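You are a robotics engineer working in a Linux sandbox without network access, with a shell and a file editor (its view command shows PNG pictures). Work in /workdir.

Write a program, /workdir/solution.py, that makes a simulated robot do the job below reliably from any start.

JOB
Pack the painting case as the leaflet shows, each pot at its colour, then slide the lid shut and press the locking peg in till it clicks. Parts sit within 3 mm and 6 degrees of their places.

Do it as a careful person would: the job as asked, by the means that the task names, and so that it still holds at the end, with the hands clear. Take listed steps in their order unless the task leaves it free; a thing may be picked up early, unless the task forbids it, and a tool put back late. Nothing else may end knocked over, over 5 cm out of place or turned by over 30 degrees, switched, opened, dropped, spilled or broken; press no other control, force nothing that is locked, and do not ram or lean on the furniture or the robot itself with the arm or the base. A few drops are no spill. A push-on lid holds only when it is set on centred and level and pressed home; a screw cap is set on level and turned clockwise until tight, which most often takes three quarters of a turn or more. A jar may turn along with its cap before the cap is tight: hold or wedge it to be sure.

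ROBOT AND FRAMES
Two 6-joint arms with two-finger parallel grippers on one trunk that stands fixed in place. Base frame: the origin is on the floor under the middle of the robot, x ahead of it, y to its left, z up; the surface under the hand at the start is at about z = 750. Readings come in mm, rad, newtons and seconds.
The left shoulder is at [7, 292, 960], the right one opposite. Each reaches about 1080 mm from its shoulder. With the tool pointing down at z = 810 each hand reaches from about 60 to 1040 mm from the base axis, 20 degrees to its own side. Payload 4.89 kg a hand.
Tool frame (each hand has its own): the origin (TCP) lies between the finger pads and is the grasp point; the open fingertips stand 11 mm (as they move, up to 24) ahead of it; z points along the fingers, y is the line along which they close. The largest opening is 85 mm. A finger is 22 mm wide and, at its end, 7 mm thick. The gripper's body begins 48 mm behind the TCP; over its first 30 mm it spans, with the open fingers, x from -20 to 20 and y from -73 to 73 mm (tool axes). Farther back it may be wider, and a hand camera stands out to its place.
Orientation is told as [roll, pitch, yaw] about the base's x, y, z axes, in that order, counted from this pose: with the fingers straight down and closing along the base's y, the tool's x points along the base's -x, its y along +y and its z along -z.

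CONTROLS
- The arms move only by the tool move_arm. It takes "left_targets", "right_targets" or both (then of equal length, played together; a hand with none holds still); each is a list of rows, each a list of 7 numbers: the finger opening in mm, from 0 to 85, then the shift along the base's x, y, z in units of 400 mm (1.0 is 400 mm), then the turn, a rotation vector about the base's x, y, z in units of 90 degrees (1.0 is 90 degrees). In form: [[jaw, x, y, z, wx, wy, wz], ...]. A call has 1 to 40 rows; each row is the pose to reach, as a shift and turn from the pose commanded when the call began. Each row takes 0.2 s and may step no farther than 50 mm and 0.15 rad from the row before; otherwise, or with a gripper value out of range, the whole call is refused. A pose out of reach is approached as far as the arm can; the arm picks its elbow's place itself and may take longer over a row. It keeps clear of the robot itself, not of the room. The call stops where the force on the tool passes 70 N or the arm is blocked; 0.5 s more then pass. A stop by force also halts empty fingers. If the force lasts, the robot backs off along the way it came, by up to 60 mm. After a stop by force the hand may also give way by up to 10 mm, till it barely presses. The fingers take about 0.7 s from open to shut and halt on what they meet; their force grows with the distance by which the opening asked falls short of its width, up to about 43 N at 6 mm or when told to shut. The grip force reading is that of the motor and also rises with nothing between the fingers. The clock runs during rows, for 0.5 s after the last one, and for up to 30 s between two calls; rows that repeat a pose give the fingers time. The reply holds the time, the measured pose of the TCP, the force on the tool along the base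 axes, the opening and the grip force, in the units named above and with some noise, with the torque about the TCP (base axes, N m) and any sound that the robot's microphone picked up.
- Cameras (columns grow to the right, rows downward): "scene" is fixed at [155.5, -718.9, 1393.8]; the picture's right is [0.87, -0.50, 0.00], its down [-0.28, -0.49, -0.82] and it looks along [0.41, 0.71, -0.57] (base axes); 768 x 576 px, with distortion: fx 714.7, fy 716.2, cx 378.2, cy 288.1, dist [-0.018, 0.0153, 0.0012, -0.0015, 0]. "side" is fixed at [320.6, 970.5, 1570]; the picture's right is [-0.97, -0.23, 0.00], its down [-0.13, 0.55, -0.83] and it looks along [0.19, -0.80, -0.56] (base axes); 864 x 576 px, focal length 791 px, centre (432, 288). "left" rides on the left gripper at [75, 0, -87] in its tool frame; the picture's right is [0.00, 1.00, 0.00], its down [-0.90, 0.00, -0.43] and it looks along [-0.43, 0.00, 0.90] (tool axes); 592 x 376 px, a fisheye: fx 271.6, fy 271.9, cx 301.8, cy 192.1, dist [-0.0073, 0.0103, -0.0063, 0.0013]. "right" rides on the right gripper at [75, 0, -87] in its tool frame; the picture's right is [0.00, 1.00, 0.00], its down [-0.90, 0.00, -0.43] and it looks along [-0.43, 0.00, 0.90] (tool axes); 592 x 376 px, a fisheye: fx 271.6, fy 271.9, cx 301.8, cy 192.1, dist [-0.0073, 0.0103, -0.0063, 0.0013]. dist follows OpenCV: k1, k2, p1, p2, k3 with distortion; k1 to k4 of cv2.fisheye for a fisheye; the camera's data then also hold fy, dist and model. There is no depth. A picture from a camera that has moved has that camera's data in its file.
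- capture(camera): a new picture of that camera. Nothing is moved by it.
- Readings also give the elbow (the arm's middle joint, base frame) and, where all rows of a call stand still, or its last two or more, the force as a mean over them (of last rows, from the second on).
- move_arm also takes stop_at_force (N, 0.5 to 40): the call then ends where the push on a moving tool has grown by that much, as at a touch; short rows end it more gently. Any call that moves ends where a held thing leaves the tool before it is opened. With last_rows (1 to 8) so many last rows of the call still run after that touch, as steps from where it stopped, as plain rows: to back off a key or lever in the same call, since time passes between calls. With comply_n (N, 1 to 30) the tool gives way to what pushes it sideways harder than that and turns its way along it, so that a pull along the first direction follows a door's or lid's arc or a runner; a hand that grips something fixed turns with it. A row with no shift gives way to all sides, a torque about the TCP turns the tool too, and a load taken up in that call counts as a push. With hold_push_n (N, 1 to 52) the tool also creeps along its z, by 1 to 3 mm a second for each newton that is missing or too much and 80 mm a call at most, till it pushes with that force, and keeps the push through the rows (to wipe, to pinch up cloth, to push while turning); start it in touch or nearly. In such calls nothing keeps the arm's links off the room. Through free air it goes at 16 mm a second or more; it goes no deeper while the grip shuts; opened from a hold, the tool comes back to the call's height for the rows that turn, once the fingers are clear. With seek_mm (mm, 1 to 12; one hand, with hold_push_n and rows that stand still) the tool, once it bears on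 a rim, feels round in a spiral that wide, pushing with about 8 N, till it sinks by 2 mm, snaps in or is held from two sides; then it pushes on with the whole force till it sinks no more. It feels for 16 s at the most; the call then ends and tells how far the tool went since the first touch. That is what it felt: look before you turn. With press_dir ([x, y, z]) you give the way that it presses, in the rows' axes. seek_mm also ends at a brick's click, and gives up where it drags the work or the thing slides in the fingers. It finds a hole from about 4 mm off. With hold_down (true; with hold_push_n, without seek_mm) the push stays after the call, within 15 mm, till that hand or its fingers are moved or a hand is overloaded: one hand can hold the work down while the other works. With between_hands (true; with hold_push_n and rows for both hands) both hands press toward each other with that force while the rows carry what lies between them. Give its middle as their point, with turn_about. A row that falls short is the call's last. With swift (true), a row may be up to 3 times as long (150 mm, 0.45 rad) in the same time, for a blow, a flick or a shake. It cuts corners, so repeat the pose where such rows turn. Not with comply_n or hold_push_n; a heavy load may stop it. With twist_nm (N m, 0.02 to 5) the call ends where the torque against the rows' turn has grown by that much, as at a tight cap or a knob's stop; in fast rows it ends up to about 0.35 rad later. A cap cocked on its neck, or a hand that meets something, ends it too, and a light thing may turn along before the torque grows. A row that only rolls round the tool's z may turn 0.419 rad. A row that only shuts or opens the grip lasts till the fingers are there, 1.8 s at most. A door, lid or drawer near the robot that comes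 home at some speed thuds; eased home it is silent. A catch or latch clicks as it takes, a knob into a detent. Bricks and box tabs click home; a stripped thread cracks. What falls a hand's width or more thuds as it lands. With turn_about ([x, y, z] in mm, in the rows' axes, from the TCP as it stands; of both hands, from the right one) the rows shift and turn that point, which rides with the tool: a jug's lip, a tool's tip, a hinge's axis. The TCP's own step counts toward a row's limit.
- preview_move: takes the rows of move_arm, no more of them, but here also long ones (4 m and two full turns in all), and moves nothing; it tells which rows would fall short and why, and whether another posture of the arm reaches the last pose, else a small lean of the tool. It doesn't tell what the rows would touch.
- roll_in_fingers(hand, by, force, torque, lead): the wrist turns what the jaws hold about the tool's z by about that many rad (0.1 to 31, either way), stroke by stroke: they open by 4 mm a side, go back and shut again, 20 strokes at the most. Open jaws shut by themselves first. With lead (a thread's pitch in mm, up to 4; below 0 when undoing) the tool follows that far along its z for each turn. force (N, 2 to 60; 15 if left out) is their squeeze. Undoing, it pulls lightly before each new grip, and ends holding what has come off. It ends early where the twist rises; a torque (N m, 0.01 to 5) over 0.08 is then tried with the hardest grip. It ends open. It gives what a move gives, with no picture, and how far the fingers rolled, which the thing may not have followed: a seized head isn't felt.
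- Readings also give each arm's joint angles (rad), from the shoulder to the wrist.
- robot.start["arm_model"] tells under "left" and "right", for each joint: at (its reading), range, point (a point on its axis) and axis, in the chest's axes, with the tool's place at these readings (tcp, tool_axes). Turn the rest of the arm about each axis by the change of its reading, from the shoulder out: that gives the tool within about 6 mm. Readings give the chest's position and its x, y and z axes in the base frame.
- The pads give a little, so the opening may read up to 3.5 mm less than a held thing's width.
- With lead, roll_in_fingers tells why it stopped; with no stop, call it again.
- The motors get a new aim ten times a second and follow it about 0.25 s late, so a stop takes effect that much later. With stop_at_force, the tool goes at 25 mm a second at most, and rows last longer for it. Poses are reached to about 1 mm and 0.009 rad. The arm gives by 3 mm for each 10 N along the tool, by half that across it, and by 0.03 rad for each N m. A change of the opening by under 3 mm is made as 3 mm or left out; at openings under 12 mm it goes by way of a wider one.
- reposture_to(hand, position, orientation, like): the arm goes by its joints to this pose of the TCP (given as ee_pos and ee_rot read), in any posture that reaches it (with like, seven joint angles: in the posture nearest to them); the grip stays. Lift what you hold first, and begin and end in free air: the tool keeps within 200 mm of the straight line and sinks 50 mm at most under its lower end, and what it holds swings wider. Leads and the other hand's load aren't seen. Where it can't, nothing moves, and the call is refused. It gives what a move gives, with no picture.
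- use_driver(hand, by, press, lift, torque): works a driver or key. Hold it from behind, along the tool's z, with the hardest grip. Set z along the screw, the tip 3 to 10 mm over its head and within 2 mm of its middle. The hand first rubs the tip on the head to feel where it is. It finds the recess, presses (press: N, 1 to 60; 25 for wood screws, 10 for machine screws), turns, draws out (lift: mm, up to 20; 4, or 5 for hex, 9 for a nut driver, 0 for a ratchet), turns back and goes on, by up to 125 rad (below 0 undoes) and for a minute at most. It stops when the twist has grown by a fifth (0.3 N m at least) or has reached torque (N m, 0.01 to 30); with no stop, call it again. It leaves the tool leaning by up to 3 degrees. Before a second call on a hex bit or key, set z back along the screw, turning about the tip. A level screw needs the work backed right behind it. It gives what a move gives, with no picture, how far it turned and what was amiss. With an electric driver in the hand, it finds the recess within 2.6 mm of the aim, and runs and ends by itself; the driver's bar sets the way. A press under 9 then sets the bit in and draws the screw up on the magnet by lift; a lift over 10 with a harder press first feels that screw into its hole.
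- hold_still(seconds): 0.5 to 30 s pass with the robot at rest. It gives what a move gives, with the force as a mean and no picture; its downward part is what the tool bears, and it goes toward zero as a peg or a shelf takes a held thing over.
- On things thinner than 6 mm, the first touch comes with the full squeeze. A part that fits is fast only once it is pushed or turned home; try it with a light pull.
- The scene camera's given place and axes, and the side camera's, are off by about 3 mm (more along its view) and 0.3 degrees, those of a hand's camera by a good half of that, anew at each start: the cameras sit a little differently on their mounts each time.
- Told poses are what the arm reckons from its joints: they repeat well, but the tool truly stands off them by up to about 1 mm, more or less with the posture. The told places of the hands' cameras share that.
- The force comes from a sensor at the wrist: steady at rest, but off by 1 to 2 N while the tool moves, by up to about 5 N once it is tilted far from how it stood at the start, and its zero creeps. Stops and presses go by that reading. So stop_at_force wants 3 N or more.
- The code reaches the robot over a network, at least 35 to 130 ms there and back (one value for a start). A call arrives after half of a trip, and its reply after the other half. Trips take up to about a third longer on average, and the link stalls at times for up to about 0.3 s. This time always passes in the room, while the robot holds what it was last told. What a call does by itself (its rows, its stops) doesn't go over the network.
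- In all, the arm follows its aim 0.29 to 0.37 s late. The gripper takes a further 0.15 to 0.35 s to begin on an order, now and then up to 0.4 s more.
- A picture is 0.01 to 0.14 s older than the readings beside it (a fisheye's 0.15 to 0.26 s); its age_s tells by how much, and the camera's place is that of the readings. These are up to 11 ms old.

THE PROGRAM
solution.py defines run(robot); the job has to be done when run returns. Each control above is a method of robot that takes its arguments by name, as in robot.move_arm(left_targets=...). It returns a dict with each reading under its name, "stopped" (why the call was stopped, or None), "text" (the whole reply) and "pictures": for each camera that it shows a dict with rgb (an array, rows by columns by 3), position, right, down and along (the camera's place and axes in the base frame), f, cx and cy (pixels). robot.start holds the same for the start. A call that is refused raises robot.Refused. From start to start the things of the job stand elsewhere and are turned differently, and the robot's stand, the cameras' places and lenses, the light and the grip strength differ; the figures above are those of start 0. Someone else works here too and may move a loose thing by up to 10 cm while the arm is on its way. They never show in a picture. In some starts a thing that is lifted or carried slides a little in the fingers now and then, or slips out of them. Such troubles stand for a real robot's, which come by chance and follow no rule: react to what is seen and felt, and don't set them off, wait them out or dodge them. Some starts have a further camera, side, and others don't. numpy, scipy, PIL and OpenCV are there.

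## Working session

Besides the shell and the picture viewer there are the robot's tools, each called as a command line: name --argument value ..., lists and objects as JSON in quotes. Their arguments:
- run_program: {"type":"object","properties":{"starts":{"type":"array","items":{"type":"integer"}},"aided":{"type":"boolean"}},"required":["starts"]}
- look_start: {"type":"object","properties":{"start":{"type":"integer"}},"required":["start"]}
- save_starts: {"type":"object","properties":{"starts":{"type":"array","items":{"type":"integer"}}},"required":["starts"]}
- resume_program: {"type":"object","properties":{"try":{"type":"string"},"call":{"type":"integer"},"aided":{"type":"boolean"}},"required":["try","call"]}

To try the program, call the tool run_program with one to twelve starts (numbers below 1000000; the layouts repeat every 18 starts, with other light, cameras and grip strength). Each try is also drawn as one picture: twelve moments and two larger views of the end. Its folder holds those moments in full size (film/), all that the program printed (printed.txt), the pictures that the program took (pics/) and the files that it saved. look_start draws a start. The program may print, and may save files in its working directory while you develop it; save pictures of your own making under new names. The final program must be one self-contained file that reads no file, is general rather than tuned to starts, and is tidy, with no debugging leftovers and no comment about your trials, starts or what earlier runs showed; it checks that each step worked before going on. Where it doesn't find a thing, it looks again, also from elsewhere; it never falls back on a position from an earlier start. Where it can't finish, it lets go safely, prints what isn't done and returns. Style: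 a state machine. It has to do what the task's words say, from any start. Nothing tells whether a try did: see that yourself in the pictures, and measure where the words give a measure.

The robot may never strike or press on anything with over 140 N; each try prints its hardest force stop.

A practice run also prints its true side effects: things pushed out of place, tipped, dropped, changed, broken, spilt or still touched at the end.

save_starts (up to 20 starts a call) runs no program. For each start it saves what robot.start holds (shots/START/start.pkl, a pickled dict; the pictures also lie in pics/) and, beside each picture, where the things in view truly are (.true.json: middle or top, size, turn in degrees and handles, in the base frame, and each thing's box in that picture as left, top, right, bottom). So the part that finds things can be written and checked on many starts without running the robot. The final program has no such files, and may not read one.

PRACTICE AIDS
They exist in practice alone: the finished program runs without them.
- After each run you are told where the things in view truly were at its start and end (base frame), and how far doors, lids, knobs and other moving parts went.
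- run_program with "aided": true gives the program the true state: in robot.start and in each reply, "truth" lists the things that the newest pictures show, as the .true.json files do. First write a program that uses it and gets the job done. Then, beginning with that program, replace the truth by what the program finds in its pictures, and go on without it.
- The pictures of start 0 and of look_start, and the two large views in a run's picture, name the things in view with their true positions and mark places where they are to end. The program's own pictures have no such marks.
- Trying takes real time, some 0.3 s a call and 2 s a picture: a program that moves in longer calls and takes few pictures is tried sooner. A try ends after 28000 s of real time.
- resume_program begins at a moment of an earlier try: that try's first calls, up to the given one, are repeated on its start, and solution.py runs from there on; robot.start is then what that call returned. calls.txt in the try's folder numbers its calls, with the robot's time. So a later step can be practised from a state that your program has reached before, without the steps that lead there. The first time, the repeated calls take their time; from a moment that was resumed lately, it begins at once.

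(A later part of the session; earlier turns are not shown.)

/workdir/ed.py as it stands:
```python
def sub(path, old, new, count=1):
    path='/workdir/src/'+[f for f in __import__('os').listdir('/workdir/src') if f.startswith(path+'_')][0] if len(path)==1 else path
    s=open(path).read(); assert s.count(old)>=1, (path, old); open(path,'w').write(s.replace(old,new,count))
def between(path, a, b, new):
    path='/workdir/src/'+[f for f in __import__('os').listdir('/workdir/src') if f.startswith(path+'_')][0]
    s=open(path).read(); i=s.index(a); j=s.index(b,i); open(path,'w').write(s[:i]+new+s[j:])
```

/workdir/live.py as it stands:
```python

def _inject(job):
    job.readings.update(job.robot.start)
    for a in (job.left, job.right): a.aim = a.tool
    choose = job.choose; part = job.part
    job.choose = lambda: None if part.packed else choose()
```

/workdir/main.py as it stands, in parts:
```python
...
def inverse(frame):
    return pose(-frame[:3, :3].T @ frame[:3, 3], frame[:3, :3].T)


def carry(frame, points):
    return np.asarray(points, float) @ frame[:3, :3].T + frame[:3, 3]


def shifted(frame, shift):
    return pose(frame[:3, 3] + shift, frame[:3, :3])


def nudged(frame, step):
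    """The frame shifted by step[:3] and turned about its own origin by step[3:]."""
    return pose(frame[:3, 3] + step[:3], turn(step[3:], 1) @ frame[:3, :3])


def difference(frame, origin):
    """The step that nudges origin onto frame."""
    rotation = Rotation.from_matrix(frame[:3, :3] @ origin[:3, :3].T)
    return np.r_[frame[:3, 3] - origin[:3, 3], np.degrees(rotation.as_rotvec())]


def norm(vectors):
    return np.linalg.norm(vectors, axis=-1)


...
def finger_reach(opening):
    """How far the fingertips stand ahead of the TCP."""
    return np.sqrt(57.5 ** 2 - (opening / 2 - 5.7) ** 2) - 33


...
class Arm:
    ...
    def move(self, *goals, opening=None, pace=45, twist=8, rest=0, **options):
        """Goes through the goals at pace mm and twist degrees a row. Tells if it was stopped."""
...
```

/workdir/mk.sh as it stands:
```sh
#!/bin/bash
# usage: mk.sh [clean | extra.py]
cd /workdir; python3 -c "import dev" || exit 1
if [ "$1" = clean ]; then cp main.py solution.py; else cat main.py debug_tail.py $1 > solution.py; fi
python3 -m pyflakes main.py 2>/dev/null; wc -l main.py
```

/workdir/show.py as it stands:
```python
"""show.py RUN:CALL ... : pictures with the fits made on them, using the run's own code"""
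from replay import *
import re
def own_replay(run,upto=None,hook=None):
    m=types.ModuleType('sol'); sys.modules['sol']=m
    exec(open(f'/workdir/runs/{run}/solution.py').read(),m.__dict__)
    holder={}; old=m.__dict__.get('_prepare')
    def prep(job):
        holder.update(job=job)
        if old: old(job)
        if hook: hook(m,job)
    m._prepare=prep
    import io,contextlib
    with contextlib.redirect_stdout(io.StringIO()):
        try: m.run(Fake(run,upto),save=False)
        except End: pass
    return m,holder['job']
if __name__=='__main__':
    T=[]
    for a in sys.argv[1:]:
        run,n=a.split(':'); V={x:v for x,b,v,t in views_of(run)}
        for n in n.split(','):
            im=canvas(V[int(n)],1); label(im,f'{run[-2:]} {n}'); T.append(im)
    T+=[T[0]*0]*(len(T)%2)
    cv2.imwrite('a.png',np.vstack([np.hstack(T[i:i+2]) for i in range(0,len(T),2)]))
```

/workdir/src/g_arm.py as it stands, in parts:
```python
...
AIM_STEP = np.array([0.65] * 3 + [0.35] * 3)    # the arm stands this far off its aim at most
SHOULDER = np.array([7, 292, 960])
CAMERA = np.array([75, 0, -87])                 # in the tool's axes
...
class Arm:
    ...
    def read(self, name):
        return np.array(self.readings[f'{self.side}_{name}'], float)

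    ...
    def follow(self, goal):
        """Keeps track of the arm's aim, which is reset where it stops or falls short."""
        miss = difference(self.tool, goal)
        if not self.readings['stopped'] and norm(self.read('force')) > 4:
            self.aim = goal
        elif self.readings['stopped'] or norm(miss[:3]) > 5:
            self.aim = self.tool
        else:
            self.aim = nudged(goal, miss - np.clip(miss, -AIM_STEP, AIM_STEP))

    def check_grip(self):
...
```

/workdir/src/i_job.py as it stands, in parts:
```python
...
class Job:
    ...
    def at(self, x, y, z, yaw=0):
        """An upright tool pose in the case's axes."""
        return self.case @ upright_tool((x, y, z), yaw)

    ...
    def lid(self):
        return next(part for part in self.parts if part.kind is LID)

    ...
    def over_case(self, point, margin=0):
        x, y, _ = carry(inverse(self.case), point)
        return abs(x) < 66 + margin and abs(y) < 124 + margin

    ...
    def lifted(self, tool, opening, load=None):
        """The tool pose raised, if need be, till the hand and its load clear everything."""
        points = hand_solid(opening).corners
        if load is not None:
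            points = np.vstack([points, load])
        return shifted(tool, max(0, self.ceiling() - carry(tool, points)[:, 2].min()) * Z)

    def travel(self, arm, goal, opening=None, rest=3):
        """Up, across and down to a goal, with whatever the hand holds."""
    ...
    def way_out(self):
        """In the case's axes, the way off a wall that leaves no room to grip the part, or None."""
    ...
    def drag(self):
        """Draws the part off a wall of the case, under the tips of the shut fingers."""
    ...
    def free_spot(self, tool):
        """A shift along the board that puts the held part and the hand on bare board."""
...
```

View /workdir/runs/048_start116/film.png

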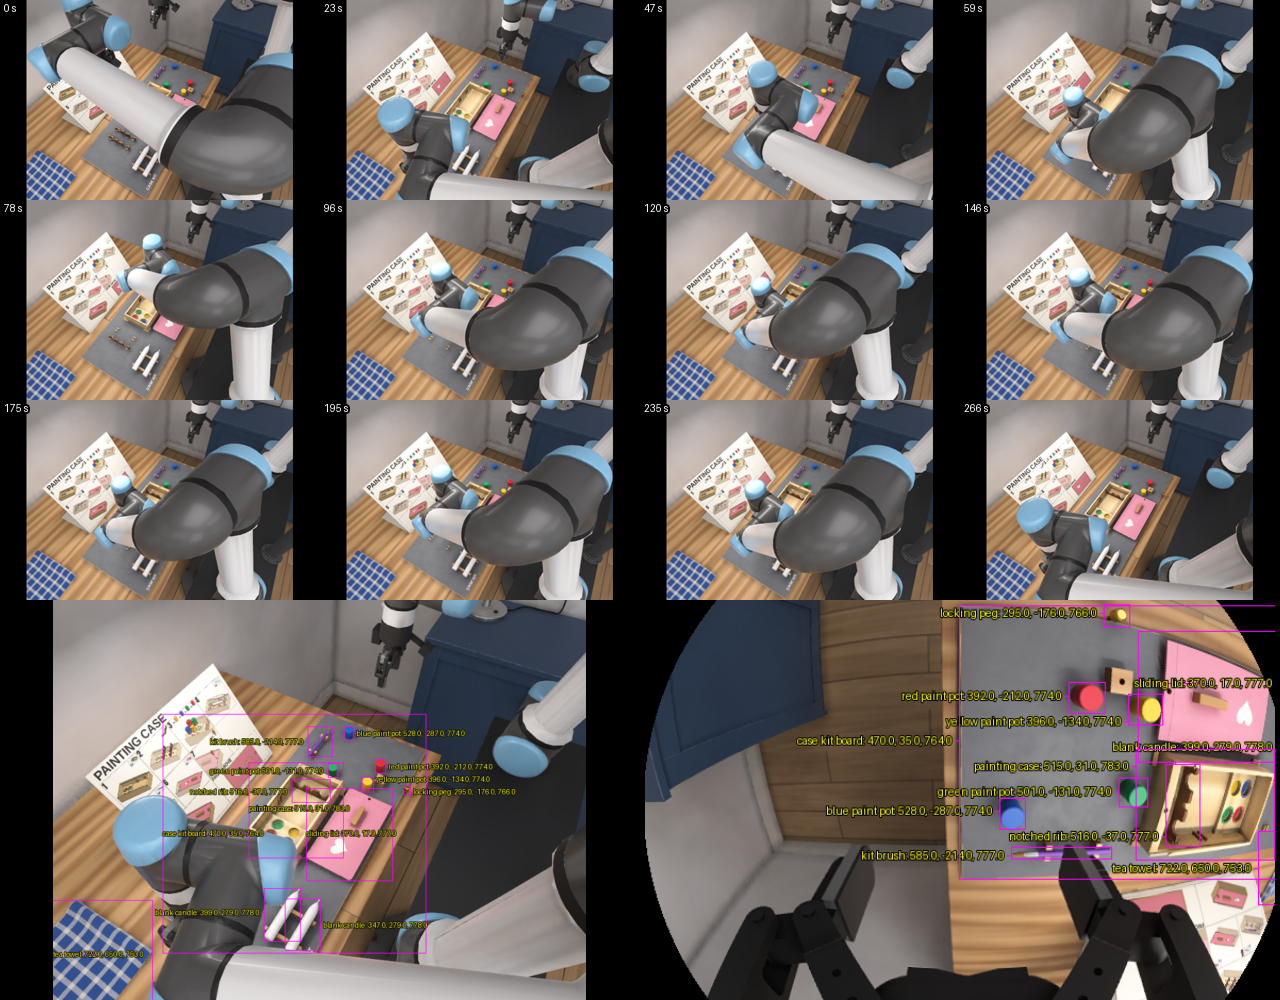

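```bash
cd /workdir && awk '/INJECTED candle/{c++} c>=1' runs/048_start113/log.txt | grep -v "best \(brown\|pink\|red\|green\|yellow\|blue\|brass\|purple\)" | grep -v "^>" | sed -n 1,85p | cut -c1-130 | sed 's/ T\[[^]]*\]//'; python3 show.py 048_start113:160,162,177,194
```

```text
!! INJECTED candle 51 77
  #158 290.1 l1 p[-74.88  69.64  91.88] r[ 5.79  0.4  89.78] F[0.3, -0.6, 0.2] w20.0   
  #159 294.0 l16 p[-75.48  69.54 214.38] r[-0.34 -0.17 -0.23] F[0.4, -0.7, -0.1] w84.8   
  #160 capture left 
    best white 1 2 0.58 [-76.89  64.37  10.65] z[0.01 1.   0.01] x[-0.    0.01 -1.  ]
  #161 297.6 l7 p[-75.88  57.34 119.88] r[-0.23  0.   -0.17] F[0.4, 0.1, 0.6] w84.8   
  #162 capture left 
    best white 1 4 0.75 [-76.77  62.96  17.98] z[0.   1.   0.01] x[-0.01  0.01 -1.  ]
  #163 302.9 l18 p[-55.88  19.04  85.18] r[17.59  0.11 89.78] F[0.4, -1.2, -0.3] w35.5   
  #164 capture left 
    best white 2 6 0.85 [-77.47  62.44  20.52] z[-0.  1. -0.] x[ 0.46 -0.   -0.89]
  #165 306.3 l7 p[-76.18  77.14  84.08] r[ 0.06  0.23 89.78] F[0.0, -0.9, 0.0] w35.5   
  #166 capture left 
    best white 3 6 0.83 [-77.35  62.46  20.  ] z[ 0.  1. -0.] x[-0.25 -0.   -0.97]
  #167 311.1 l13 p[-84.38  61.84  79.68] r[-0.17  0.17 -0.17] F[0.4, -0.1, 0.5] w0.0   
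  #168 314.4 l15 p[-83.98  61.44  52.98] r[-0.17  0.17 -0.11] F[-0.1, 0.2, 0.9] w0.0 {'stop_at_force': 4} stopp
  #169 315.8 l3 p[-84.58  62.14  52.18] r[-0.17  0.17 -0.11] F[0.1, -0.1, 1.0] w0.0   
  #170 319.3 l14 p[-118.48   61.54   51.98] r[-0.17  0.17 -0.11] F[-0.1, -0.3, 0.2] w0.0 {'stop_at_force': 8}  
  #171 320.2 l1 p[-119.28   61.34   79.58] r[-0.17  0.17 -0.11] F[-0.3, -0.4, 0.1] w0.0   
  #172 324.1 l16 p[-42.88  69.94 117.68] r[ 0.11  0.29 89.61] F[-0.7, -0.1, 0.4] w85.2   
  #173 capture left 
    best white 1 4 0.6 [-91.36  76.04   4.24] z[-0.   -1.    0.05] x[-0.25 -0.04 -0.97]
  #174 327.3 l7 p[-110.08  118.44   84.18] r[-17.7   0.   89.5] F[-0.6, 0.9, 0.3] w27.2   
  #175 capture left 
    best white 2 6 0.87 [-95.06  48.87  -8.65] z[ 0.    0.99 -0.15] x[-0.24 -0.14 -0.96]
  #176 330.8 l7 p[-94.28  19.54  79.08] r[ 0.   0.  89.5] F[-0.3, 0.1, 0.1] w27.2   
  #177 capture left 
    best white 3 6 0.49 [-78.07  63.34  14.91] z[0.01 1.   0.02] x[-0.29  0.02 -0.96]
!! candle: it is not where it was last seen
  #178 335.6 l16 p[-94.38  47.64 213.98] r[ 0.   -0.4   0.11] F[0.1, -0.7, -0.5] w85.2   
  #179 capture left 
    best white 1 2 0.53 [-75.17  66.15   5.22] z[0.   1.   0.01] x[-0.    0.01 -1.  ]
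    best white 1 1 0.07 [-143.29   88.04   15.89] z[ 0.02 -1.   -0.  ] x[-0.  0. -1.]
  #180 339.4 l7 p[-74.28  59.34 114.68] r[ 0.11 -0.17  0.11] F[-0.1, -0.3, 0.5] w85.2   
  #181 capture left 
    best white 1 4 0.57 [-78.2   63.35   7.76] z[-0.02  1.    0.01] x[ 0.    0.01 -1.  ]
  #182 345.5 l21 p[-66.18  -5.16  81.18] r[ -0.11 -22.12 106.17] F[1.0, -1.3, 0.9] w35.2   
  #183 capture left 
    best white 2 6 0.78 [-77.42  62.63  16.89] z[ 0.    1.   -0.01] x[ 0.46 -0.01 -0.89]
  #184 349.6 l9 p[-76.58  62.74  80.38] r[-0.11  0.29 89.67] F[-0.3, -0.6, 0.0] w35.2   
  #185 capture left 
    best white 3 6 0.8 [-77.3   62.41  16.8 ] z[-0.    1.   -0.01] x[ 0.61 -0.01 -0.79]
  #186 354.9 l13 p[-84.38  61.44  78.88] r[0.23 0.23 0.  ] F[0.1, 0.0, -0.1] w0.0   
  #187 358.5 l16 p[-84.68  61.74  47.48] r[0.23 0.23 0.  ] F[0.1, 0.0, 1.2] w0.0 {'stop_at_force': 4} stopped 
  #188 359.8 l3 p[-84.58  61.74  47.48] r[0.23 0.11 0.  ] F[0.3, 0.5, 3.4] w0.0   
  #189 363.3 l14 p[-118.18   61.44   46.08] r[0.23 0.23 0.  ] F[0.0, -0.3, -0.2] w0.0 {'stop_at_force': 8}  
  #190 365.1 l2 p[-118.38   61.54   79.08] r[0.11 0.   0.  ] F[-0.4, -0.4, 0.0] w0.0   
  #191 369.0 l16 p[-42.88  61.34 117.88] r[-0.11 -0.4  90.13] F[-0.7, -0.1, -0.3] w85.2   
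  #192 capture left 
    best white 1 4 0.56 [-82.44  62.92   8.01] z[-0.06  1.    0.04] x[-0.01  0.04 -1.  ]
  #193 372.2 l6 p[-81.38  60.94  78.78] r[-0.11 -2.58 93.11] F[0.0, -0.2, 0.3] w27.5   
  #194 capture left 
    best white 2 6 0.4 [-93.7   84.93  10.78] z[ 0.05 -0.97  0.24] x[-0.01 -0.24 -0.97]
!! candle: it is not where it was last seen
  #195 376.9 l16 p[-81.18  62.04 213.38] r[-0.17 -0.29 -0.17] F[-0.1, 0.2, -0.1] w85.2   
  #196 capture left 
    best white 1 2 0.52 [-81.83  64.62   3.47] z[-0.03  1.    0.  ] x[-0.  0. -1.]
    best white 1 1 0.15 [-145.58   -3.88   13.39] z[-0.04  1.    0.01] x[-0.    0.01 -1.  ]
  #197 379.7 l6 p[-73.78  -0.56 213.58] r[-0.23 -0.4  -0.23] F[-0.4, 0.6, 0.4] w85.2   
  #198 capture left 
    best white 1 2 0.53 [-84.06  75.36  14.8 ] z[ 0.04  0.91 -0.41] x[-0.02 -0.41 -0.91]
    best white 1 1 0.15 [-146.13   -7.27   17.15] z[-0.04  1.   -0.01] x[ 0.   -0.01 -1.  ]
  #199 382.5 l7 p[-168.68   -0.26  213.48] r[-0.23 -0.29 -0.23] F[0.0, -0.2, -0.1] w85.2   
  #200 capture left 
    best white 1 2 0.86 [-82.46  62.03  12.2 ] z[-0.06  1.    0.01] x[-0.    0.01 -1.  ]
    best white 1 1 0.17 [-144.68   -7.04   14.87] z[-0.09  1.   -0.01] x[ 0.   -0.01 -1.  ]
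  #201 386.1 l10 p[-73.48 219.24 212.98] r[-0.23 -0.29 -0.23] F[-0.3, -0.5, 0.2] w85.2   
  #202 capture left 
    best white 1 2 0.54 [-84.98  63.86  16.05] z[-0.07  0.95  0.29] x[-0.02  0.29 -0.96]
  #203 388.9 l7 p[-168.98  219.34  213.88] r[-0.23 -0.29 -0.23] F[-0.1, -0.1, 0.4] w85.2   
  #204 capture left 
    best white 1 2 0.84 [-78.46  55.93   4.34] z[-0.07  1.    0.05] x[-0.    0.05 -1.  ]
    best white 1 1 0.28 [-206.78  287.13    0.3 ] z[ 0.01 -1.    0.02] x[-0.01 -0.02 -1.  ]
  #205 392.0 l9 p[ 31.42 239.14 213.68] r[-0.17 -0.4  -0.17] F[-0.2, -0.2, 0.9] w85.2   
  #206 capture left 
    best white 1 2 0.48 [-89.85  61.92   9.97] z[0.   0.96 0.28] x[-0.01  0.28 -0.96]
  #207 394.2 l5 p[-58.68 368.94 219.18] r[-0.29 -0.4  -0.17] F[-0.1, -0.3, 0.1] w85.2   
  #208 396.3 r7 p[ -75.18 -239.76  214.88] r[-0.23  0.11  0.  ] F[0.0, 0.0, 0.2] w85.2   
  #209 capture right 
  #210 398.9 r7 p[-169.88 -239.76  214.88] r[-0.23  0.11  0.  ] F[1.0, 0.5, 0.2] w85.2   
  #211 capture right 
  #212 401.0 r5 p[ -59.78 -369.86  220.48] r[-0.11  0.11  0.  ] F[-0.1, 0.6, 0.2] w85.2   
  #213 402.8 l5 p[-73.68 398.94 214.08] r[-0.23 -0.29 -0.23] F[-0.2, -0.7, 0.2] w85.2   
  #214 capture left 
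  #215 404.1 l2 p[-58.78 368.74 218.88] r[-0.23 -0.29 -0.23] F[-0.4, 0.4, 0.0] w85.2   
```

View /workdir/a.png

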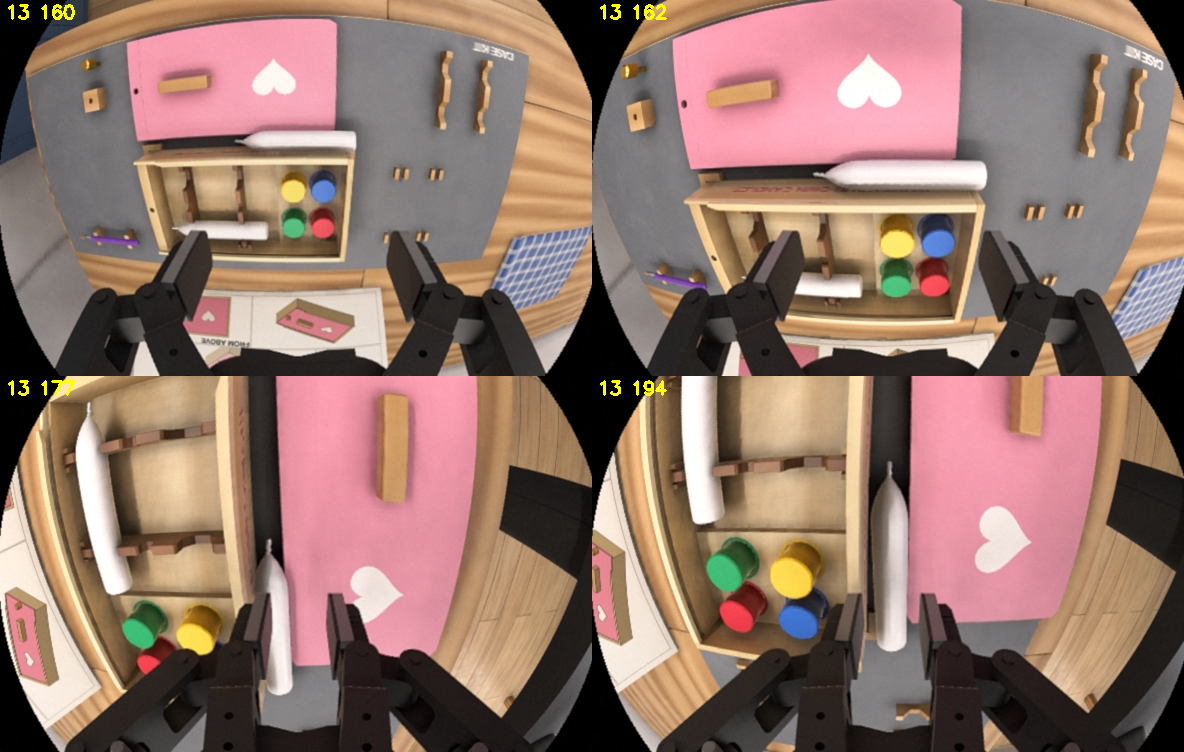

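```bash
cd /workdir && python3 drops.py 0 | grep real | cut -c1-170; ls runs/*/log.txt | wc -l
```

```text
01230 brush real #174x1 ('0.8', [0, -37, 26], 'zz', '-0.01', 'xz', '-1.') 
01535 red pot real #86x1 ('0.86', [-84, -321, 15], 'zz', '1.', 'xz', '-0.01') 
01638 lid real #174x1 ('0.79', [-142, -17, 11], 'zz', '1.', 'xz', '-0.01') ['withdraw', 'withdraw', 'withdraw']
01641 rib real #33x1 ('0.78', [15, 27, 32], 'zz', '0.04', 'xz', '0.4') ['set_down']
01641 peg real #225x1 ('0.84', [-24, -183, 16], 'zz', '-1.', 'xz', '0.') ['set_down']
01949 blue pot real #87x1 ('0.84', [-32, -259, 15], 'zz', '1.', 'xz', '-0.') 
02248 brush real #17x1 ('0.76', [-82, -262, 5], 'zz', '-0.01', 'xz', '-0.99') 
02452 brush real #286x1 ('0.85', [0, 94, 19], 'zz', '-0.01', 'xz', '-0.99') ['the fingers did not cl', 'the fingers did not cl', 'the fingers did not cl', 'the fingers di
02456 rib real #48x1 ('0.8', [16, 228, 9], 'zz', '-0.39', 'xz', '-0.01') ['set_down']
02456 rib real #61x1 ('0.78', [16, 226, 12], 'zz', '1.', 'xz', '0.') ['it does not sit in its', 'the fingers did not cl', 'the fingers did not cl', 'the fingers did not c
02457 peg real #250x1 ('0.73', [-81, -235, 9], 'zz', '-0.12', 'xz', '-0.99') ['set_down']
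02960 rib real #63x1 ('0.81', [16, 244, 13], 'zz', '1.', 'xz', '-0.01') 
02960 yellow pot real #121x1 ('0.78', [-76, -191, 14], 'zz', '1.', 'xz', '-0.01') 
02965 red pot real #110x1 ('0.86', [-41, -168, 14], 'zz', '0.05', 'xz', '-1.') ['set_down', 'set_down']
02966 rib real #69x1 ('0.76', [19, 26, 31], 'zz', '0.04', 'xz', '0.41') ['set_down']
03070 candle real #152x1 ('0.92', [-169, 249, 18], 'zz', '-0.01', 'xz', '-0.99') 
03171 rib real #32x1 ('0.79', [14, 194, 13], 'zz', '1.', 'xz', '-0.') 
03171 blue pot real #88x1 ('0.87', [-28, -170, 15], 'zz', '0.08', 'xz', '-1.') ['set_down', 'set_down']
03171 candle real #230x1 ('0.88', [-167, 248, 20], 'zz', '-0.02', 'xz', '-0.98') 
03171 peg real #319x1 ('0.84', [-163, -258, 9], 'zz', '-0.', 'xz', '-1.') 
03171 peg real #330x1 ('0.89', [-68, -164, 8], 'zz', '-0.02', 'xz', '-1.') 
03172 candle real #321x1 ('0.84', [37, -43, 25], 'zz', '-0.02', 'xz', '-0.98') ['set_down']
03173 red pot real #81x1 ('0.84', [-100, -252, 16], 'zz', '1.', 'xz', '-0.') 
03176 rib real #32x1 ('0.8', [15, 194, 14], 'zz', '1.', 'xz', '-0.') 
03380 rib real #62x1 ('0.8', [15, 244, 13], 'zz', '1.', 'xz', '0.') 
03380 candle real #228x1 ('0.32', [-119, 251, 28], 'zz', '0.11', 'xz', '-0.96') ['the hand could not get', 'the hand could not get', 'the hand could not get', 'the hand c
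03384 rib real #50x1 ('0.78', [15, 39, 42], 'zz', '0.89', 'xz', '-0.41') 
03791 red pot real #90x1 ('0.78', [-108, -263, 15], 'zz', '1.', 'xz', '0.') 
03791 lid real #321x1 ('0.77', [-174, 37, 10], 'zz', '1.', 'xz', '-0.') 
04273108 rib real #33x1 ('0.83', [18, -42, 42], 'zz', '0.91', 'xz', '0.42') 
04273108 peg real #221x11 None 
04573108 rib real #16x1 ('0.77', [11, 241, 13], 'zz', '1.', 'xz', '-0.01') 
048111 lid real #250x1 ('0.78', [-145, -15, 10], 'zz', '1.', 'xz', '-0.') 
109
```

```bash
cd /workdir && cat > e.py <<'EOF'
from ed import *
between('i', "    def drag(self):", "    def free_spot(self, tool):", '''    def drag(self):
        """Draws the part off a wall of the case, under the tips of the shut fingers."""
        arm, way, length = self.arm, self.way_out(), 34
        lying = inverse(self.case) @ self.whereabouts
        spot, yaw = lying[:3, 3].copy(), 90 * abs(way[1])
        if self.over_case(self.whereabouts[:3, 3]):
            spot[:2] = np.clip(spot[:2], (-46, -97), (46, 105))
        else:
            low = carry(lying, self.part.kind.whole.corners)[:, 2].max() < 15
            spot += max(0, np.abs(way) @ (66, 124, 0) + (20 if low else 13) - way @ spot) * way
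            if way[0] < 0 and not self.lid.packed:      # the lid lies on that side
                way, length = np.sign(spot[1]) * Y, 70
        centre, way = self.at(*spot + finger_reach(0) * Z, yaw), self.case[:3, :3] @ way
        self.travel(arm, self.lifted(centre, 0), opening=0, rest=0)
        arm.move(centre, pace=2.5, stop_at_force=4)
        arm.move(shifted(arm.aim, -1.2 * Z), rest=2)
        arm.move(shifted(arm.aim, length * way), pace=2.5, stop_at_force=8)
        self.whereabouts = shifted(self.whereabouts, 0.65 * length * way)
        self.sightings[self.part.tint][0] = self.whereabouts
        self.part.setbacks += 1
        self.failed_grips = []
        return self.search

''')
EOF
python3 e.py; cat ed.py; grep -n "def drag" -A3 src/i_job.py | head; grep -n "def free_spot" src/i_job.py; python3 mkresume.py "048_start116:recover:rib:0" "048_start113:recover:candle:0" "048_start114:recover:rib:1"; ./mk.sh "resume.py live.py"
```

```text
def sub(path, old, new, count=1):
    path='/workdir/src/'+[f for f in __import__('os').listdir('/workdir/src') if f.startswith(path+'_')][0] if len(path)==1 else path
    s=open(path).read(); assert s.count(old)>=1, (path, old); open(path,'w').write(s.replace(old,new,count))
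def between(path, a, b, new):
    path='/workdir/src/'+[f for f in __import__('os').listdir('/workdir/src') if f.startswith(path+'_')][0]
    s=open(path).read(); i=s.index(a); j=s.index(b,i); open(path,'w').write(s[:i]+new+s[j:])
672:    def drag(self):
673-        """Draws the part off a wall of the case, under the tips of the shut fingers."""
674-        arm, way, length = self.arm, self.way_out(), 34
675-        lying = inverse(self.case) @ self.whereabouts
695:    def free_spot(self, tool):
048_start116 call 48
048_start113 call 157
048_start114 call 108
1906 main.py
```

resume_program --try "048_start116" --call 48

```text
start 116: the program ran to its end; ended at 311 s after 90 calls; force stops 0; side effects: none; picture: runs/049_start116/film.png
truly, at the start (base frame, mm): notched rib middle [530.0, 225.0, 772.0], turned -90.0 degrees; notched rib middle [530.0, 275.0, 772.0], turned -90.0 degrees; blank candle middle [347.0, 279.0, 778.0], turned 0.0 degrees; blank candle middle [399.0, 279.0, 778.0], turned 0.0 degrees; kit brush middle [585.0, -214.0, 777.0], turned 180.0 degrees; red paint pot middle [392.0, -212.0, 774.0], turned 134.0 degrees; green paint pot middle [501.0, -131.0, 774.0], turned -46.0 degrees; blue paint pot middle [528.0, -287.0, 774.0], turned 93.0 degrees; yellow paint pot middle [396.0, -134.0, 774.0], turned 80.0 degrees; sliding lid middle [370.0, 17.0, 777.0], turned -90.0 degrees; locking peg middle [295.0, -176.0, 766.0], turned 165.0 degrees; case leaflet middle [785.0, 97.0, 883.0], turned -88.0 degrees; painting case middle [515.0, 31.0, 783.0], turned -90.0 degrees; case kit board middle [470.0, 35.0, 764.0], turned -90.0 degrees
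truly, at the end (base frame, mm): notched rib middle [515.0, -37.0, 777.0], turned -90.0 degrees; notched rib middle [514.0, 28.0, 777.0], turned 90.0 degrees; blank candle middle [347.0, 279.0, 778.0], turned 0.0 degrees; blank candle middle [399.0, 279.0, 778.0], turned 0.0 degrees; kit brush middle [585.0, -214.0, 777.0], turned 180.0 degrees; red paint pot middle [392.0, -212.0, 774.0], turned 134.0 degrees; green paint pot middle [501.0, -131.0, 774.0], turned -46.0 degrees; blue paint pot middle [528.0, -287.0, 774.0], turned 93.0 degrees; yellow paint pot middle [396.0, -134.0, 774.0], turned 80.0 degrees; sliding lid middle [370.0, 17.0, 777.0], turned -90.0 degrees; locking peg middle [295.0, -176.0, 766.0], turned 165.0 degrees; painting case middle [515.0, 31.0, 783.0], turned -90.0 degrees; case kit board middle [470.0, 35.0, 764.0], turned -90.0 degrees; case leaflet middle [785.0, 97.0, 883.0], turned -88.0 degrees
calls 90 cpu 37
```

resume_program --try "048_start113" --call 157

```text
start 113: the program ran to its end; ended at 520 s after 106 calls; force stops 0; side effects: none; picture: runs/050_start113/film.png
truly, at the start (base frame, mm): notched rib middle [630.0, 175.0, 772.0], turned -90.0 degrees; notched rib middle [630.0, 225.0, 772.0], turned -90.0 degrees; blank candle middle [447.0, 229.0, 778.0], turned 0.0 degrees; blank candle middle [499.0, 229.0, 778.0], turned 0.0 degrees; kit brush middle [686.0, -264.0, 777.0], turned -180.0 degrees; red paint pot middle [501.0, -353.0, 774.0], turned -174.0 degrees; green paint pot middle [569.0, -174.0, 774.0], turned -109.0 degrees; blue paint pot middle [653.0, -304.0, 774.0], turned 175.0 degrees; yellow paint pot middle [491.0, -261.0, 774.0], turned -134.0 degrees; sliding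 lid middle [470.0, -33.0, 777.0], turned -90.0 degrees; locking peg middle [423.0, -212.0, 775.0], turned -151.0 degrees; painting case middle [615.0, -19.0, 783.0], turned -90.0 degrees; case kit board middle [570.0, -15.0, 764.0], turned -90.0 degrees; case leaflet middle [889.0, -25.0, 883.0], turned -88.0 degrees
truly, at the end (base frame, mm): notched rib middle [614.0, -87.0, 777.0], turned -90.0 degrees; notched rib middle [614.0, -21.0, 777.0], turned -90.0 degrees; blank candle middle [579.0, -58.0, 784.0], turned -180.0 degrees; blank candle middle [649.0, -57.0, 784.0], turned 0.0 degrees; kit brush middle [686.0, -264.0, 777.0], turned -180.0 degrees; red paint pot middle [639.0, 78.0, 779.0], turned -174.0 degrees; green paint pot middle [639.0, 43.0, 779.0], turned -108.0 degrees; blue paint pot middle [590.0, 76.0, 779.0], turned -124.0 degrees; yellow paint pot middle [591.0, 43.0, 779.0], turned -134.0 degrees; sliding lid middle [464.0, -34.0, 777.0], turned -86.0 degrees; locking peg middle [423.0, -212.0, 775.0], turned -151.0 degrees; painting case middle [614.0, -19.0, 783.0], turned -90.0 degrees; case kit board middle [570.0, -15.0, 764.0], turned -90.0 degrees; case leaflet middle [889.0, -25.0, 883.0], turned -88.0 degrees; tea towel middle [821.0, 600.0, 753.0], its own corners [[935.0, 767.0, 751.0], [931.0, 765.0, 753.0], [932.0, 759.0, 754.0], [932.0, 754.0, 756.0]], 26% lying open
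34 candle: it is not where it was last seen
44 candle: it is not where it was last seen
calls 106 cpu 40
```

```bash
cd /workdir && for r in 049_start116 050_start113; do echo == $r; grep -B1 -E "^> (grasp|recover)|^> (drag|set_down|withdraw)|^!!" runs/$r/log.txt | grep -v "^--" | grep -E "best|drag|set_down|withdraw|!!" | cut -c1-120; done; grep -A12 "> drag" runs/050_start113/log.txt | grep "#" | cut -c1-110 | head -24
```

```text
== 049_start116
    best brown 3 10 0.69 [ 16.39 129.38  35.5 ] z[ 0.28 -0.01  0.96] x[ 0.96  0.02 -0.28]
> drag rib 
    best brown 2 12 0.83 [ 18.06 129.45  16.57] z[-0.09  0.    1.  ] x[-1.   -0.01 -0.09]
> drag rib 
    best brown 2 10 0.79 [ 18.64 130.15  17.08] z[-0.05 -0.    1.  ] x[-1.    0.   -0.05]
> drag rib 
    best brown 2 11 0.83 [ 19.01 130.79  16.24] z[-0.08 -0.01  1.  ] x[ 1.   -0.02  0.08]
> drag rib 
    best brown 2 10 0.83 [ 19.86 131.96  16.84] z[-0.06  0.    1.  ] x[ 1.   -0.06  0.06]
> drag rib 
    best brown 2 10 0.78 [ 21.49 132.39  14.73] z[-0.09  0.01  1.  ] x[-0.99  0.07 -0.09]
> drag rib 
    best brown 2 6 0.76 [ 21.86 150.65   4.45] z[ 0.04  1.   -0.03] x[-1.    0.04  0.01]
> set_down rib 
    best brown 2 10 0.86 [ 60.9  285.81  12.45] z[-0. -0.  1.] x[0.99 0.17 0.  ]
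== 050_start113
    best white 2 6 0.84 [-77.21  62.41  20.43] z[ 0.01  1.   -0.01] x[-0.25 -0.01 -0.97]
> drag candle 
    best white 2 6 0.86 [-77.27  62.25  17.89] z[ 0.    1.   -0.02] x[-0.12 -0.02 -0.99]
> drag candle 
    best white 2 6 0.81 [-78.88  62.52  12.34] z[-0.06  1.    0.06] x[-0.13  0.05 -0.99]
> drag candle 
    best white 2 6 0.43 [-84.01  92.17   9.78] z[ 0.1  -0.99  0.02] x[-0.21 -0.04 -0.98]
!! candle: it is not where it was last seen
    best white 2 6 0.48 [-81.84  72.85   9.01] z[ 0.1  -0.99  0.09] x[-0.04 -0.09 -0.99]
!! candle: it is not where it was last seen
    best white 1 4 0.49 [-92.94  74.16   1.56] z[ 0.01 -1.    0.03] x[ 0.   -0.03 -1.  ]
!! candle: it is not where it was last seen
    best white 4 6 0.84 [-81.47  65.77  10.86] z[-0.1   0.99 -0.01] x[ 0.8   0.08 -0.6 ]
> drag candle 
    best white 2 6 0.84 [-87.22 126.04  11.12] z[-0.07  1.   -0.02] x[ 0.99  0.07 -0.09]
  #8 308.4 l13 p[-77.48  61.94  79.68] r[-0.11  0.11  0.11] F[0.2, -0.2, 0.0] T[0.04, 0.05, 0.02] w0.0   
  #9 311.8 l15 p[-77.08  61.84  53.08] r[-0.11  0.11  0.11] F[0.3, -0.6, 0.4] T[0.1, 0.04, 0.02] w0.0 {'stop_a
  #10 313.1 l3 p[-77.58  61.04  52.48] r[-0.11  0.11  0.11] F[0.3, 0.0, 1.2] T[-0.01, 0.02, 0.01] w0.0   
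  #11 319.6 l29 p[-77.38 131.84  51.98] r[-0.23  0.11  0.11] F[0.0, -0.4, -0.1] T[0.08, 0.0, 0.01] w0.0 {'stop
  #12 320.9 l1 p[-77.68 131.84  79.68] r[-0.11  0.    0.11] F[-0.5, -0.5, 0.0] T[0.05, -0.06, 0.02] w0.0   
  #13 324.8 l16 p[-20.88 149.54 118.08] r[ 0.11 -0.11 89.61] F[0.1, -0.6, 0.1] T[0.08, 0.02, 0.0] w85.2   
  #14 capture left 
  #15 328.1 l7 p[-77.28  62.84  80.58] r[-0.11  0.17 89.61] F[0.2, -0.1, 0.2] T[0.04, 0.03, 0.03] w36.5   
  #16 capture left 
  #17 333.0 l13 p[-77.78  61.74  80.08] r[ 0.11  0.   -0.29] F[0.0, 0.0, 0.7] T[-0.01, 0.02, 0.0] w0.0   
  #18 336.4 l16 p[-77.38  61.44  51.28] r[ 0.11  0.   -0.29] F[0.2, -0.6, 0.3] T[0.05, 0.05, 0.0] w0.0 {'stop_
  #19 337.7 l3 p[-77.78  61.34  50.28] r[ 0.11  0.   -0.29] F[-0.2, 0.0, 0.2] T[-0.01, -0.01, 0.01] w0.0   
  #20 344.2 l29 p[-77.38 131.24  50.38] r[ 0.11  0.   -0.17] F[-0.3, -0.4, 0.1] T[0.07, -0.05, 0.01] w0.0 {'st
  #21 345.5 l1 p[-77.48 131.34  79.18] r[ 0.11 -0.11 -0.29] F[0.3, -0.3, -0.2] T[0.04, 0.05, -0.02] w0.0   
  #22 349.4 l16 p[-20.78 150.34 115.78] r[ 0.11 -0.11 90.01] F[-0.5, -0.4, -0.3] T[0.05, -0.07, 0.03] w85.2   
  #23 capture left 
  #24 352.7 l7 p[-78.38  70.54  78.58] r[-0.11 -0.11 94.88] F[0.0, -0.3, 0.4] T[0.05, 0.01, 0.02] w27.5   
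  #25 capture left 
  #26 357.6 l13 p[-77.68  62.04  78.98] r[-0.23 -0.11  0.  ] F[-0.3, 0.1, 0.0] T[-0.01, -0.03, 0.0] w0.0   
  #27 361.4 l18 p[-77.58  61.94  46.58] r[-0.11 -0.11  0.11] F[-0.5, -0.1, 0.9] T[0.01, -0.02, 0.04] w0.0 {'st
  #28 362.7 l3 p[-77.58  61.94  46.48] r[-0.11 -0.11  0.11] F[-0.9, 0.2, 2.9] T[0.02, -0.03, 0.03] w0.0   
  #29 369.2 l29 p[-77.88 132.04  45.48] r[-0.23 -0.11  0.11] F[0.0, -0.5, 0.7] T[0.07, -0.03, 0.02] w0.0 {'sto
  #30 370.6 l2 p[-77.78 132.04  78.98] r[-0.23 -0.11  0.11] F[-0.2, -0.8, 0.0] T[0.12, -0.01, -0.01] w0.0   
  #31 372.6 l6 p[-77.38 101.44 120.28] r[0.29 0.   0.06] F[-0.3, 0.0, 0.2] T[0.0, -0.03, 0.01] w85.2   
```

```bash
cd /workdir && grep -A5 "> drag" runs/049_start116/log.txt | grep "#" | cut -c1-100 | sed -n 5,12p; cat > e.py <<'EOF'
from ed import *
sub('i', """        arm.move(shifted(arm.aim, -1.2 * Z), rest=2)
        arm.move(shifted(arm.aim, length * way), pace=2.5, stop_at_force=8)
""", """        arm.move(rest=3, hold_push_n=4)
        arm.move(shifted(arm.aim, length * way), pace=2.5, hold_push_n=4, stop_at_force=8)
""")
EOF
python3 e.py; ./mk.sh "resume.py live.py"
```

```text
  #20 143.9 l13 p[ 19.09 137.18  78.94] r[ 0.11 -0.11 90.01] F[-0.6, -0.8, -1.2] T[0.11, -0.1, 0.0] 
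  #21 146.9 l16 p[ 18.89 137.18  53.54] r[ 0.11 -0.11 90.01] F[-0.2, -0.7, -0.4] T[0.09, -0.02, 0.01
  #22 148.2 l3 p[ 18.79 137.18  53.34] r[ 0.11 -0.11 90.01] F[-0.7, -0.8, 2.0] T[0.1, 0.03, 0.01] w0
  #23 151.7 l14 p[ 18.89 170.98  52.44] r[ 0.11 -0.11 90.01] F[-0.1, -0.3, -0.7] T[0.05, -0.03, 0.01
  #29 165.6 l13 p[ 19.59 136.48  78.04] r[ 0.29  0.   90.41] F[-0.5, -0.6, -0.9] T[0.09, -0.08, 0.01
  #30 168.7 l16 p[ 19.49 136.58  53.54] r[ 0.29  0.   90.3 ] F[-0.5, 0.5, -0.2] T[-0.06, -0.07, 0.0]
  #31 169.9 l3 p[ 19.39 136.48  53.34] r[ 0.29  0.   90.3 ] F[-1.2, 0.4, 2.2] T[-0.08, -0.07, 0.0] w
  #32 173.4 l14 p[ 18.99 170.48  52.54] r[ 0.23  0.   90.3 ] F[-0.5, -0.3, -0.4] T[0.04, -0.08, 0.0]
1906 main.py
```

resume_program --try "048_start116" --call 48

```text
start 116: the program ran to its end; ended at 204 s after 47 calls; force stops 0; side effects: none; picture: runs/051_start116/film.png
truly, at the start (base frame, mm): notched rib middle [530.0, 225.0, 772.0], turned -90.0 degrees; notched rib middle [530.0, 275.0, 772.0], turned -90.0 degrees; blank candle middle [347.0, 279.0, 778.0], turned 0.0 degrees; blank candle middle [399.0, 279.0, 778.0], turned 0.0 degrees; kit brush middle [585.0, -214.0, 777.0], turned 180.0 degrees; red paint pot middle [392.0, -212.0, 774.0], turned 134.0 degrees; green paint pot middle [501.0, -131.0, 774.0], turned -46.0 degrees; blue paint pot middle [528.0, -287.0, 774.0], turned 93.0 degrees; yellow paint pot middle [396.0, -134.0, 774.0], turned 80.0 degrees; sliding lid middle [370.0, 17.0, 777.0], turned -90.0 degrees; locking peg middle [295.0, -176.0, 766.0], turned 165.0 degrees; case leaflet middle [785.0, 97.0, 883.0], turned -88.0 degrees; painting case middle [515.0, 31.0, 783.0], turned -90.0 degrees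; case kit board middle [470.0, 35.0, 764.0], turned -90.0 degrees
truly, at the end (base frame, mm): notched rib middle [514.0, -38.0, 777.0], turned -90.0 degrees; notched rib middle [514.0, 29.0, 777.0], turned 90.0 degrees; blank candle middle [347.0, 279.0, 778.0], turned 0.0 degrees; blank candle middle [399.0, 279.0, 778.0], turned 0.0 degrees; kit brush middle [585.0, -214.0, 777.0], turned 180.0 degrees; red paint pot middle [392.0, -212.0, 774.0], turned 134.0 degrees; green paint pot middle [501.0, -131.0, 774.0], turned -46.0 degrees; blue paint pot middle [528.0, -287.0, 774.0], turned 93.0 degrees; yellow paint pot middle [396.0, -134.0, 774.0], turned 80.0 degrees; sliding lid middle [370.0, 17.0, 777.0], turned -90.0 degrees; locking peg middle [295.0, -176.0, 766.0], turned 165.0 degrees; painting case middle [514.0, 31.0, 783.0], turned -90.0 degrees; case kit board middle [470.0, 35.0, 764.0], turned -90.0 degrees; case leaflet middle [785.0, 97.0, 883.0], turned -88.0 degrees
calls 47 cpu 18
```

```bash
cd /workdir && cat > dg.sh <<'EOF'
#!/bin/bash
f=$(ls -d runs/$1*|tail -1)/log.txt
grep -B1 -E "^> (grasp|recover)|^> (drag|set_down|withdraw)|^!!" $f | grep -E "best|drag|set_down|withdraw|!!" | cut -c1-100 | sed 's/  */ /g'; grep -A5 "> drag" $f | grep -E "#|REF" | grep -E "stop_at|hold|REF" | sed 's/ T\[[^]]*\]//; s/ r\[[^]]*\]//; s/  */ /g' | cut -c1-200 | head -${2:-12}
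EOF
chmod +x dg.sh; ./dg.sh 051
```

```text
 best brown 3 10 0.7 [ 16.98 129.39 29.25] z[0.19 0. 0.98] x[ 0.98 0.02 -0.19]
> drag rib 
 best brown 3 4 0.64 [ 18.78 146.35 4.02] z[-0.02 1. -0.01] x[-1. -0.02 0. ]
> set_down rib 
 best brown 2 10 0.87 [ 60.78 286.22 12.88] z[-0. -0. 1.] x[-0.99 -0.17 -0. ]
 #12 123.3 l13 p[ 17.69 136.78 52.24] F[-0.9, 0.1, -0.1] w0.0 {'stop_at_force': 4} 
 #13 124.8 l4 p[ 17.69 136.68 52.04] F[-1.8, 0.5, 4.2] w0.0 {'hold_push_n': 4} 
 #14 128.3 l14 p[ 17.99 170.48 40.84] F[-0.6, -0.5, -0.8] w0.0 {'hold_push_n': 4, 'stop_at_force': 8} 
```

resume_program --try "048_start113" --call 157

```text
start 113: the program ran to its end; ended at 385 s after 43 calls; force stops 0; side effects: none; picture: runs/052_start113/film.png
truly, at the start (base frame, mm): notched rib middle [630.0, 175.0, 772.0], turned -90.0 degrees; notched rib middle [630.0, 225.0, 772.0], turned -90.0 degrees; blank candle middle [447.0, 229.0, 778.0], turned 0.0 degrees; blank candle middle [499.0, 229.0, 778.0], turned 0.0 degrees; kit brush middle [686.0, -264.0, 777.0], turned -180.0 degrees; red paint pot middle [501.0, -353.0, 774.0], turned -174.0 degrees; green paint pot middle [569.0, -174.0, 774.0], turned -109.0 degrees; blue paint pot middle [653.0, -304.0, 774.0], turned 175.0 degrees; yellow paint pot middle [491.0, -261.0, 774.0], turned -134.0 degrees; sliding lid middle [470.0, -33.0, 777.0], turned -90.0 degrees; locking peg middle [423.0, -212.0, 775.0], turned -151.0 degrees; painting case middle [615.0, -19.0, 783.0], turned -90.0 degrees; case kit board middle [570.0, -15.0, 764.0], turned -90.0 degrees; case leaflet middle [889.0, -25.0, 883.0], turned -88.0 degrees
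truly, at the end (base frame, mm): notched rib middle [614.0, -87.0, 777.0], turned -90.0 degrees; notched rib middle [614.0, -21.0, 777.0], turned -90.0 degrees; blank candle middle [579.0, -57.0, 784.0], turned -180.0 degrees; blank candle middle [649.0, -57.0, 784.0], turned 0.0 degrees; kit brush middle [686.0, -264.0, 777.0], turned -180.0 degrees; red paint pot middle [639.0, 78.0, 779.0], turned -174.0 degrees; green paint pot middle [639.0, 43.0, 779.0], turned -108.0 degrees; blue paint pot middle [590.0, 76.0, 779.0], turned -124.0 degrees; yellow paint pot middle [590.0, 43.0, 779.0], turned -134.0 degrees; sliding lid middle [467.0, -34.0, 777.0], turned -88.0 degrees; locking peg middle [423.0, -212.0, 775.0], turned -151.0 degrees; painting case middle [614.0, -19.0, 783.0], turned -90.0 degrees; case kit board middle [570.0, -15.0, 764.0], turned -90.0 degrees; case leaflet middle [889.0, -25.0, 883.0], turned -88.0 degrees
calls 43 cpu 8
```

resume_program --try "048_start114" --call 108

```text
start 114: the program ran to its end; ended at 383 s after 60 calls; force stops 0; side effects: none; picture: runs/053_start114/film.png
truly, at the start (base frame, mm): notched rib middle [530.0, 75.0, 772.0], turned -90.0 degrees; notched rib middle [530.0, 125.0, 772.0], turned -90.0 degrees; blank candle middle [347.0, 129.0, 778.0], turned 0.0 degrees; blank candle middle [399.0, 129.0, 778.0], turned 0.0 degrees; kit brush middle [586.0, -364.0, 777.0], turned -180.0 degrees; red paint pot middle [492.0, -371.0, 774.0], turned 4.0 degrees; green paint pot middle [524.0, -278.0, 774.0], turned -177.0 degrees; blue paint pot middle [552.0, -466.0, 774.0], turned 115.0 degrees; yellow paint pot middle [435.0, -322.0, 774.0], turned -22.0 degrees; sliding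 lid middle [370.0, -133.0, 777.0], turned -90.0 degrees; locking peg middle [327.0, -334.0, 775.0], turned 25.0 degrees; painting case middle [515.0, -119.0, 783.0], turned -90.0 degrees; case leaflet middle [787.0, -69.0, 883.0], turned -87.0 degrees; case kit board middle [470.0, -115.0, 764.0], turned -90.0 degrees
truly, at the end (base frame, mm): notched rib middle [515.0, -186.0, 777.0], turned -90.0 degrees; notched rib middle [514.0, -120.0, 777.0], turned 90.0 degrees; blank candle middle [347.0, 129.0, 778.0], turned 0.0 degrees; blank candle middle [399.0, 129.0, 778.0], turned 0.0 degrees; kit brush middle [586.0, -364.0, 777.0], turned -180.0 degrees; red paint pot middle [492.0, -371.0, 774.0], turned 4.0 degrees; green paint pot middle [524.0, -278.0, 774.0], turned -177.0 degrees; blue paint pot middle [552.0, -466.0, 774.0], turned 115.0 degrees; yellow paint pot middle [435.0, -322.0, 774.0], turned -22.0 degrees; sliding lid middle [370.0, -133.0, 777.0], turned -90.0 degrees; locking peg middle [327.0, -334.0, 775.0], turned 25.0 degrees; painting case middle [514.0, -119.0, 783.0], turned -90.0 degrees; case kit board middle [470.0, -115.0, 764.0], turned -90.0 degrees; case leaflet middle [787.0, -69.0, 883.0], turned -87.0 degrees
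calls 60 cpu 21
```

```bash
cd /workdir && ./dg.sh 052; ./dg.sh 053
```

```text
 best white 2 6 0.88 [-77.43 62.63 19.7 ] z[ 0. 1. -0.] x[-0.01 -0. -1. ]
> drag candle 
 best white 2 6 0.86 [-81.81 114.81 15.07] z[-0.14 0.99 -0.06] x[-0.1 -0.08 -0.99]
> set_down candle 
 best white 2 6 0.92 [ 10.99 272.9 10.39] z[-0.17 0.99 -0.01] x[-0.03 -0.01 -1. ]
 #9 312.0 l15 p[-77.18 61.64 53.38] F[-0.1, -0.1, 0.5] w0.0 {'stop_at_force': 4} stopped in row 13 (left hand): the force on t 
 #10 313.5 l4 p[-77.18 62.44 51.48] F[-0.1, 0.2, 3.8] w0.0 {'hold_push_n': 4} 
 #11 320.1 l29 p[-77.18 131.24 51.18] F[-0.9, -2.4, 6.0] w0.0 {'hold_push_n': 4, 'stop_at_force': 8} 
 best brown 2 10 0.83 [ 18.92 129.65 17.21] z[-0.01 -0.01 1. ] x[ 1. -0. 0.01]
> drag rib 
 best brown 2 11 0.71 [ 19.38 131.66 16.71] z[-0.06 0.04 1. ] x[-1. 0.07 -0.06]
> drag rib 
 best brown 2 10 0.81 [ 20.89 133.24 15.36] z[-0.07 -0. 1. ] x[ 0.99 -0.12 0.07]
> drag rib 
 best brown 2 5 0.8 [ 23.32 153.57 3. ] z[ 0.1 0.99 -0.03] x[-1. 0.1 0. ]
> set_down rib 
 best brown 2 10 0.88 [ 0.27 299.22 11.61] z[ 0. -0.01 1. ] x[-0.99 -0.17 -0. ]
 #9 258.9 l16 p[ 17.22 136.05 53.04] F[0.0, 0.0, 0.4] w0.0 {'stop_at_force': 4} stopped in row 13 (left hand): the force on t 
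 #10 260.4 l4 p[ 17.12 135.95 52.84] F[-1.7, 0.5, 4.9] w0.0 {'hold_push_n': 4} 
 #11 263.9 l14 p[ 17.82 169.85 36.94] F[0.3, 0.0, 0.0] w0.0 {'hold_push_n': 4, 'stop_at_force': 8} 
 #18 282.1 l16 p[ 18.22 136.15 52.74] F[-0.2, -0.2, 0.0] w0.0 {'stop_at_force': 4} stopped in row 13 (left hand): the force on t 
 #19 283.6 l4 p[ 18.02 135.95 52.54] F[-1.8, 0.0, 4.5] w0.0 {'hold_push_n': 4} 
 #20 287.1 l14 p[ 17.72 170.55 36.44] F[-0.8, -0.4, -0.7] w0.0 {'hold_push_n': 4, 'stop_at_force': 8} 
 #27 305.4 l17 p[ 20.12 135.65 53.34] F[-0.5, 0.1, 0.5] w0.0 {'stop_at_force': 4} stopped in row 13 (left hand): the force on t 
 #28 306.9 l4 p[ 20.12 136.05 53.34] F[-0.5, -1.2, 4.5] w0.0 {'hold_push_n': 4} 
 #29 310.4 l14 p[ 19.52 169.65 39.24] F[-0.7, -0.1, -0.6] w0.0 {'hold_push_n': 4, 'stop_at_force': 8} 
```

```bash
cd /workdir && cat > e.py <<'EOF'
from ed import *
between('g', "        miss = difference(self.tool, goal)\n        if not self.readings['stopped'] and norm", "        else:\n            self.aim = nudged(goal, miss", """        miss, force = difference(self.tool, goal), norm(self.read('force'))
        if self.readings['stopped'] or norm(miss[:3]) > 5 + GIVE * force:
            self.aim = self.tool
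        elif force > 4:
            self.aim = goal
""")
sub('g', "SHOULDER = np.array", "GIVE = 0.4                                      # and at most this much more for each N it bears\nSHOULDER = np.array")
EOF
python3 e.py; grep -n "def follow" -A11 src/g_arm.py; ./mk.sh drop.py
```

```text
88:    def follow(self, goal):
89-        """Keeps track of the arm's aim, which is reset where it stops or falls short."""
90-        miss, force = difference(self.tool, goal), norm(self.read('force'))
91-        if self.readings['stopped'] or norm(miss[:3]) > 5 + GIVE * force:
92-            self.aim = self.tool
93-        elif force > 4:
94-            self.aim = goal
95-        else:
96-            self.aim = nudged(goal, miss - np.clip(miss, -AIM_STEP, AIM_STEP))
97-
98-    def check_grip(self):
99-        if self.gripped_width is not None and self.width < self.gripped_width - 3.5:
1907 main.py
```

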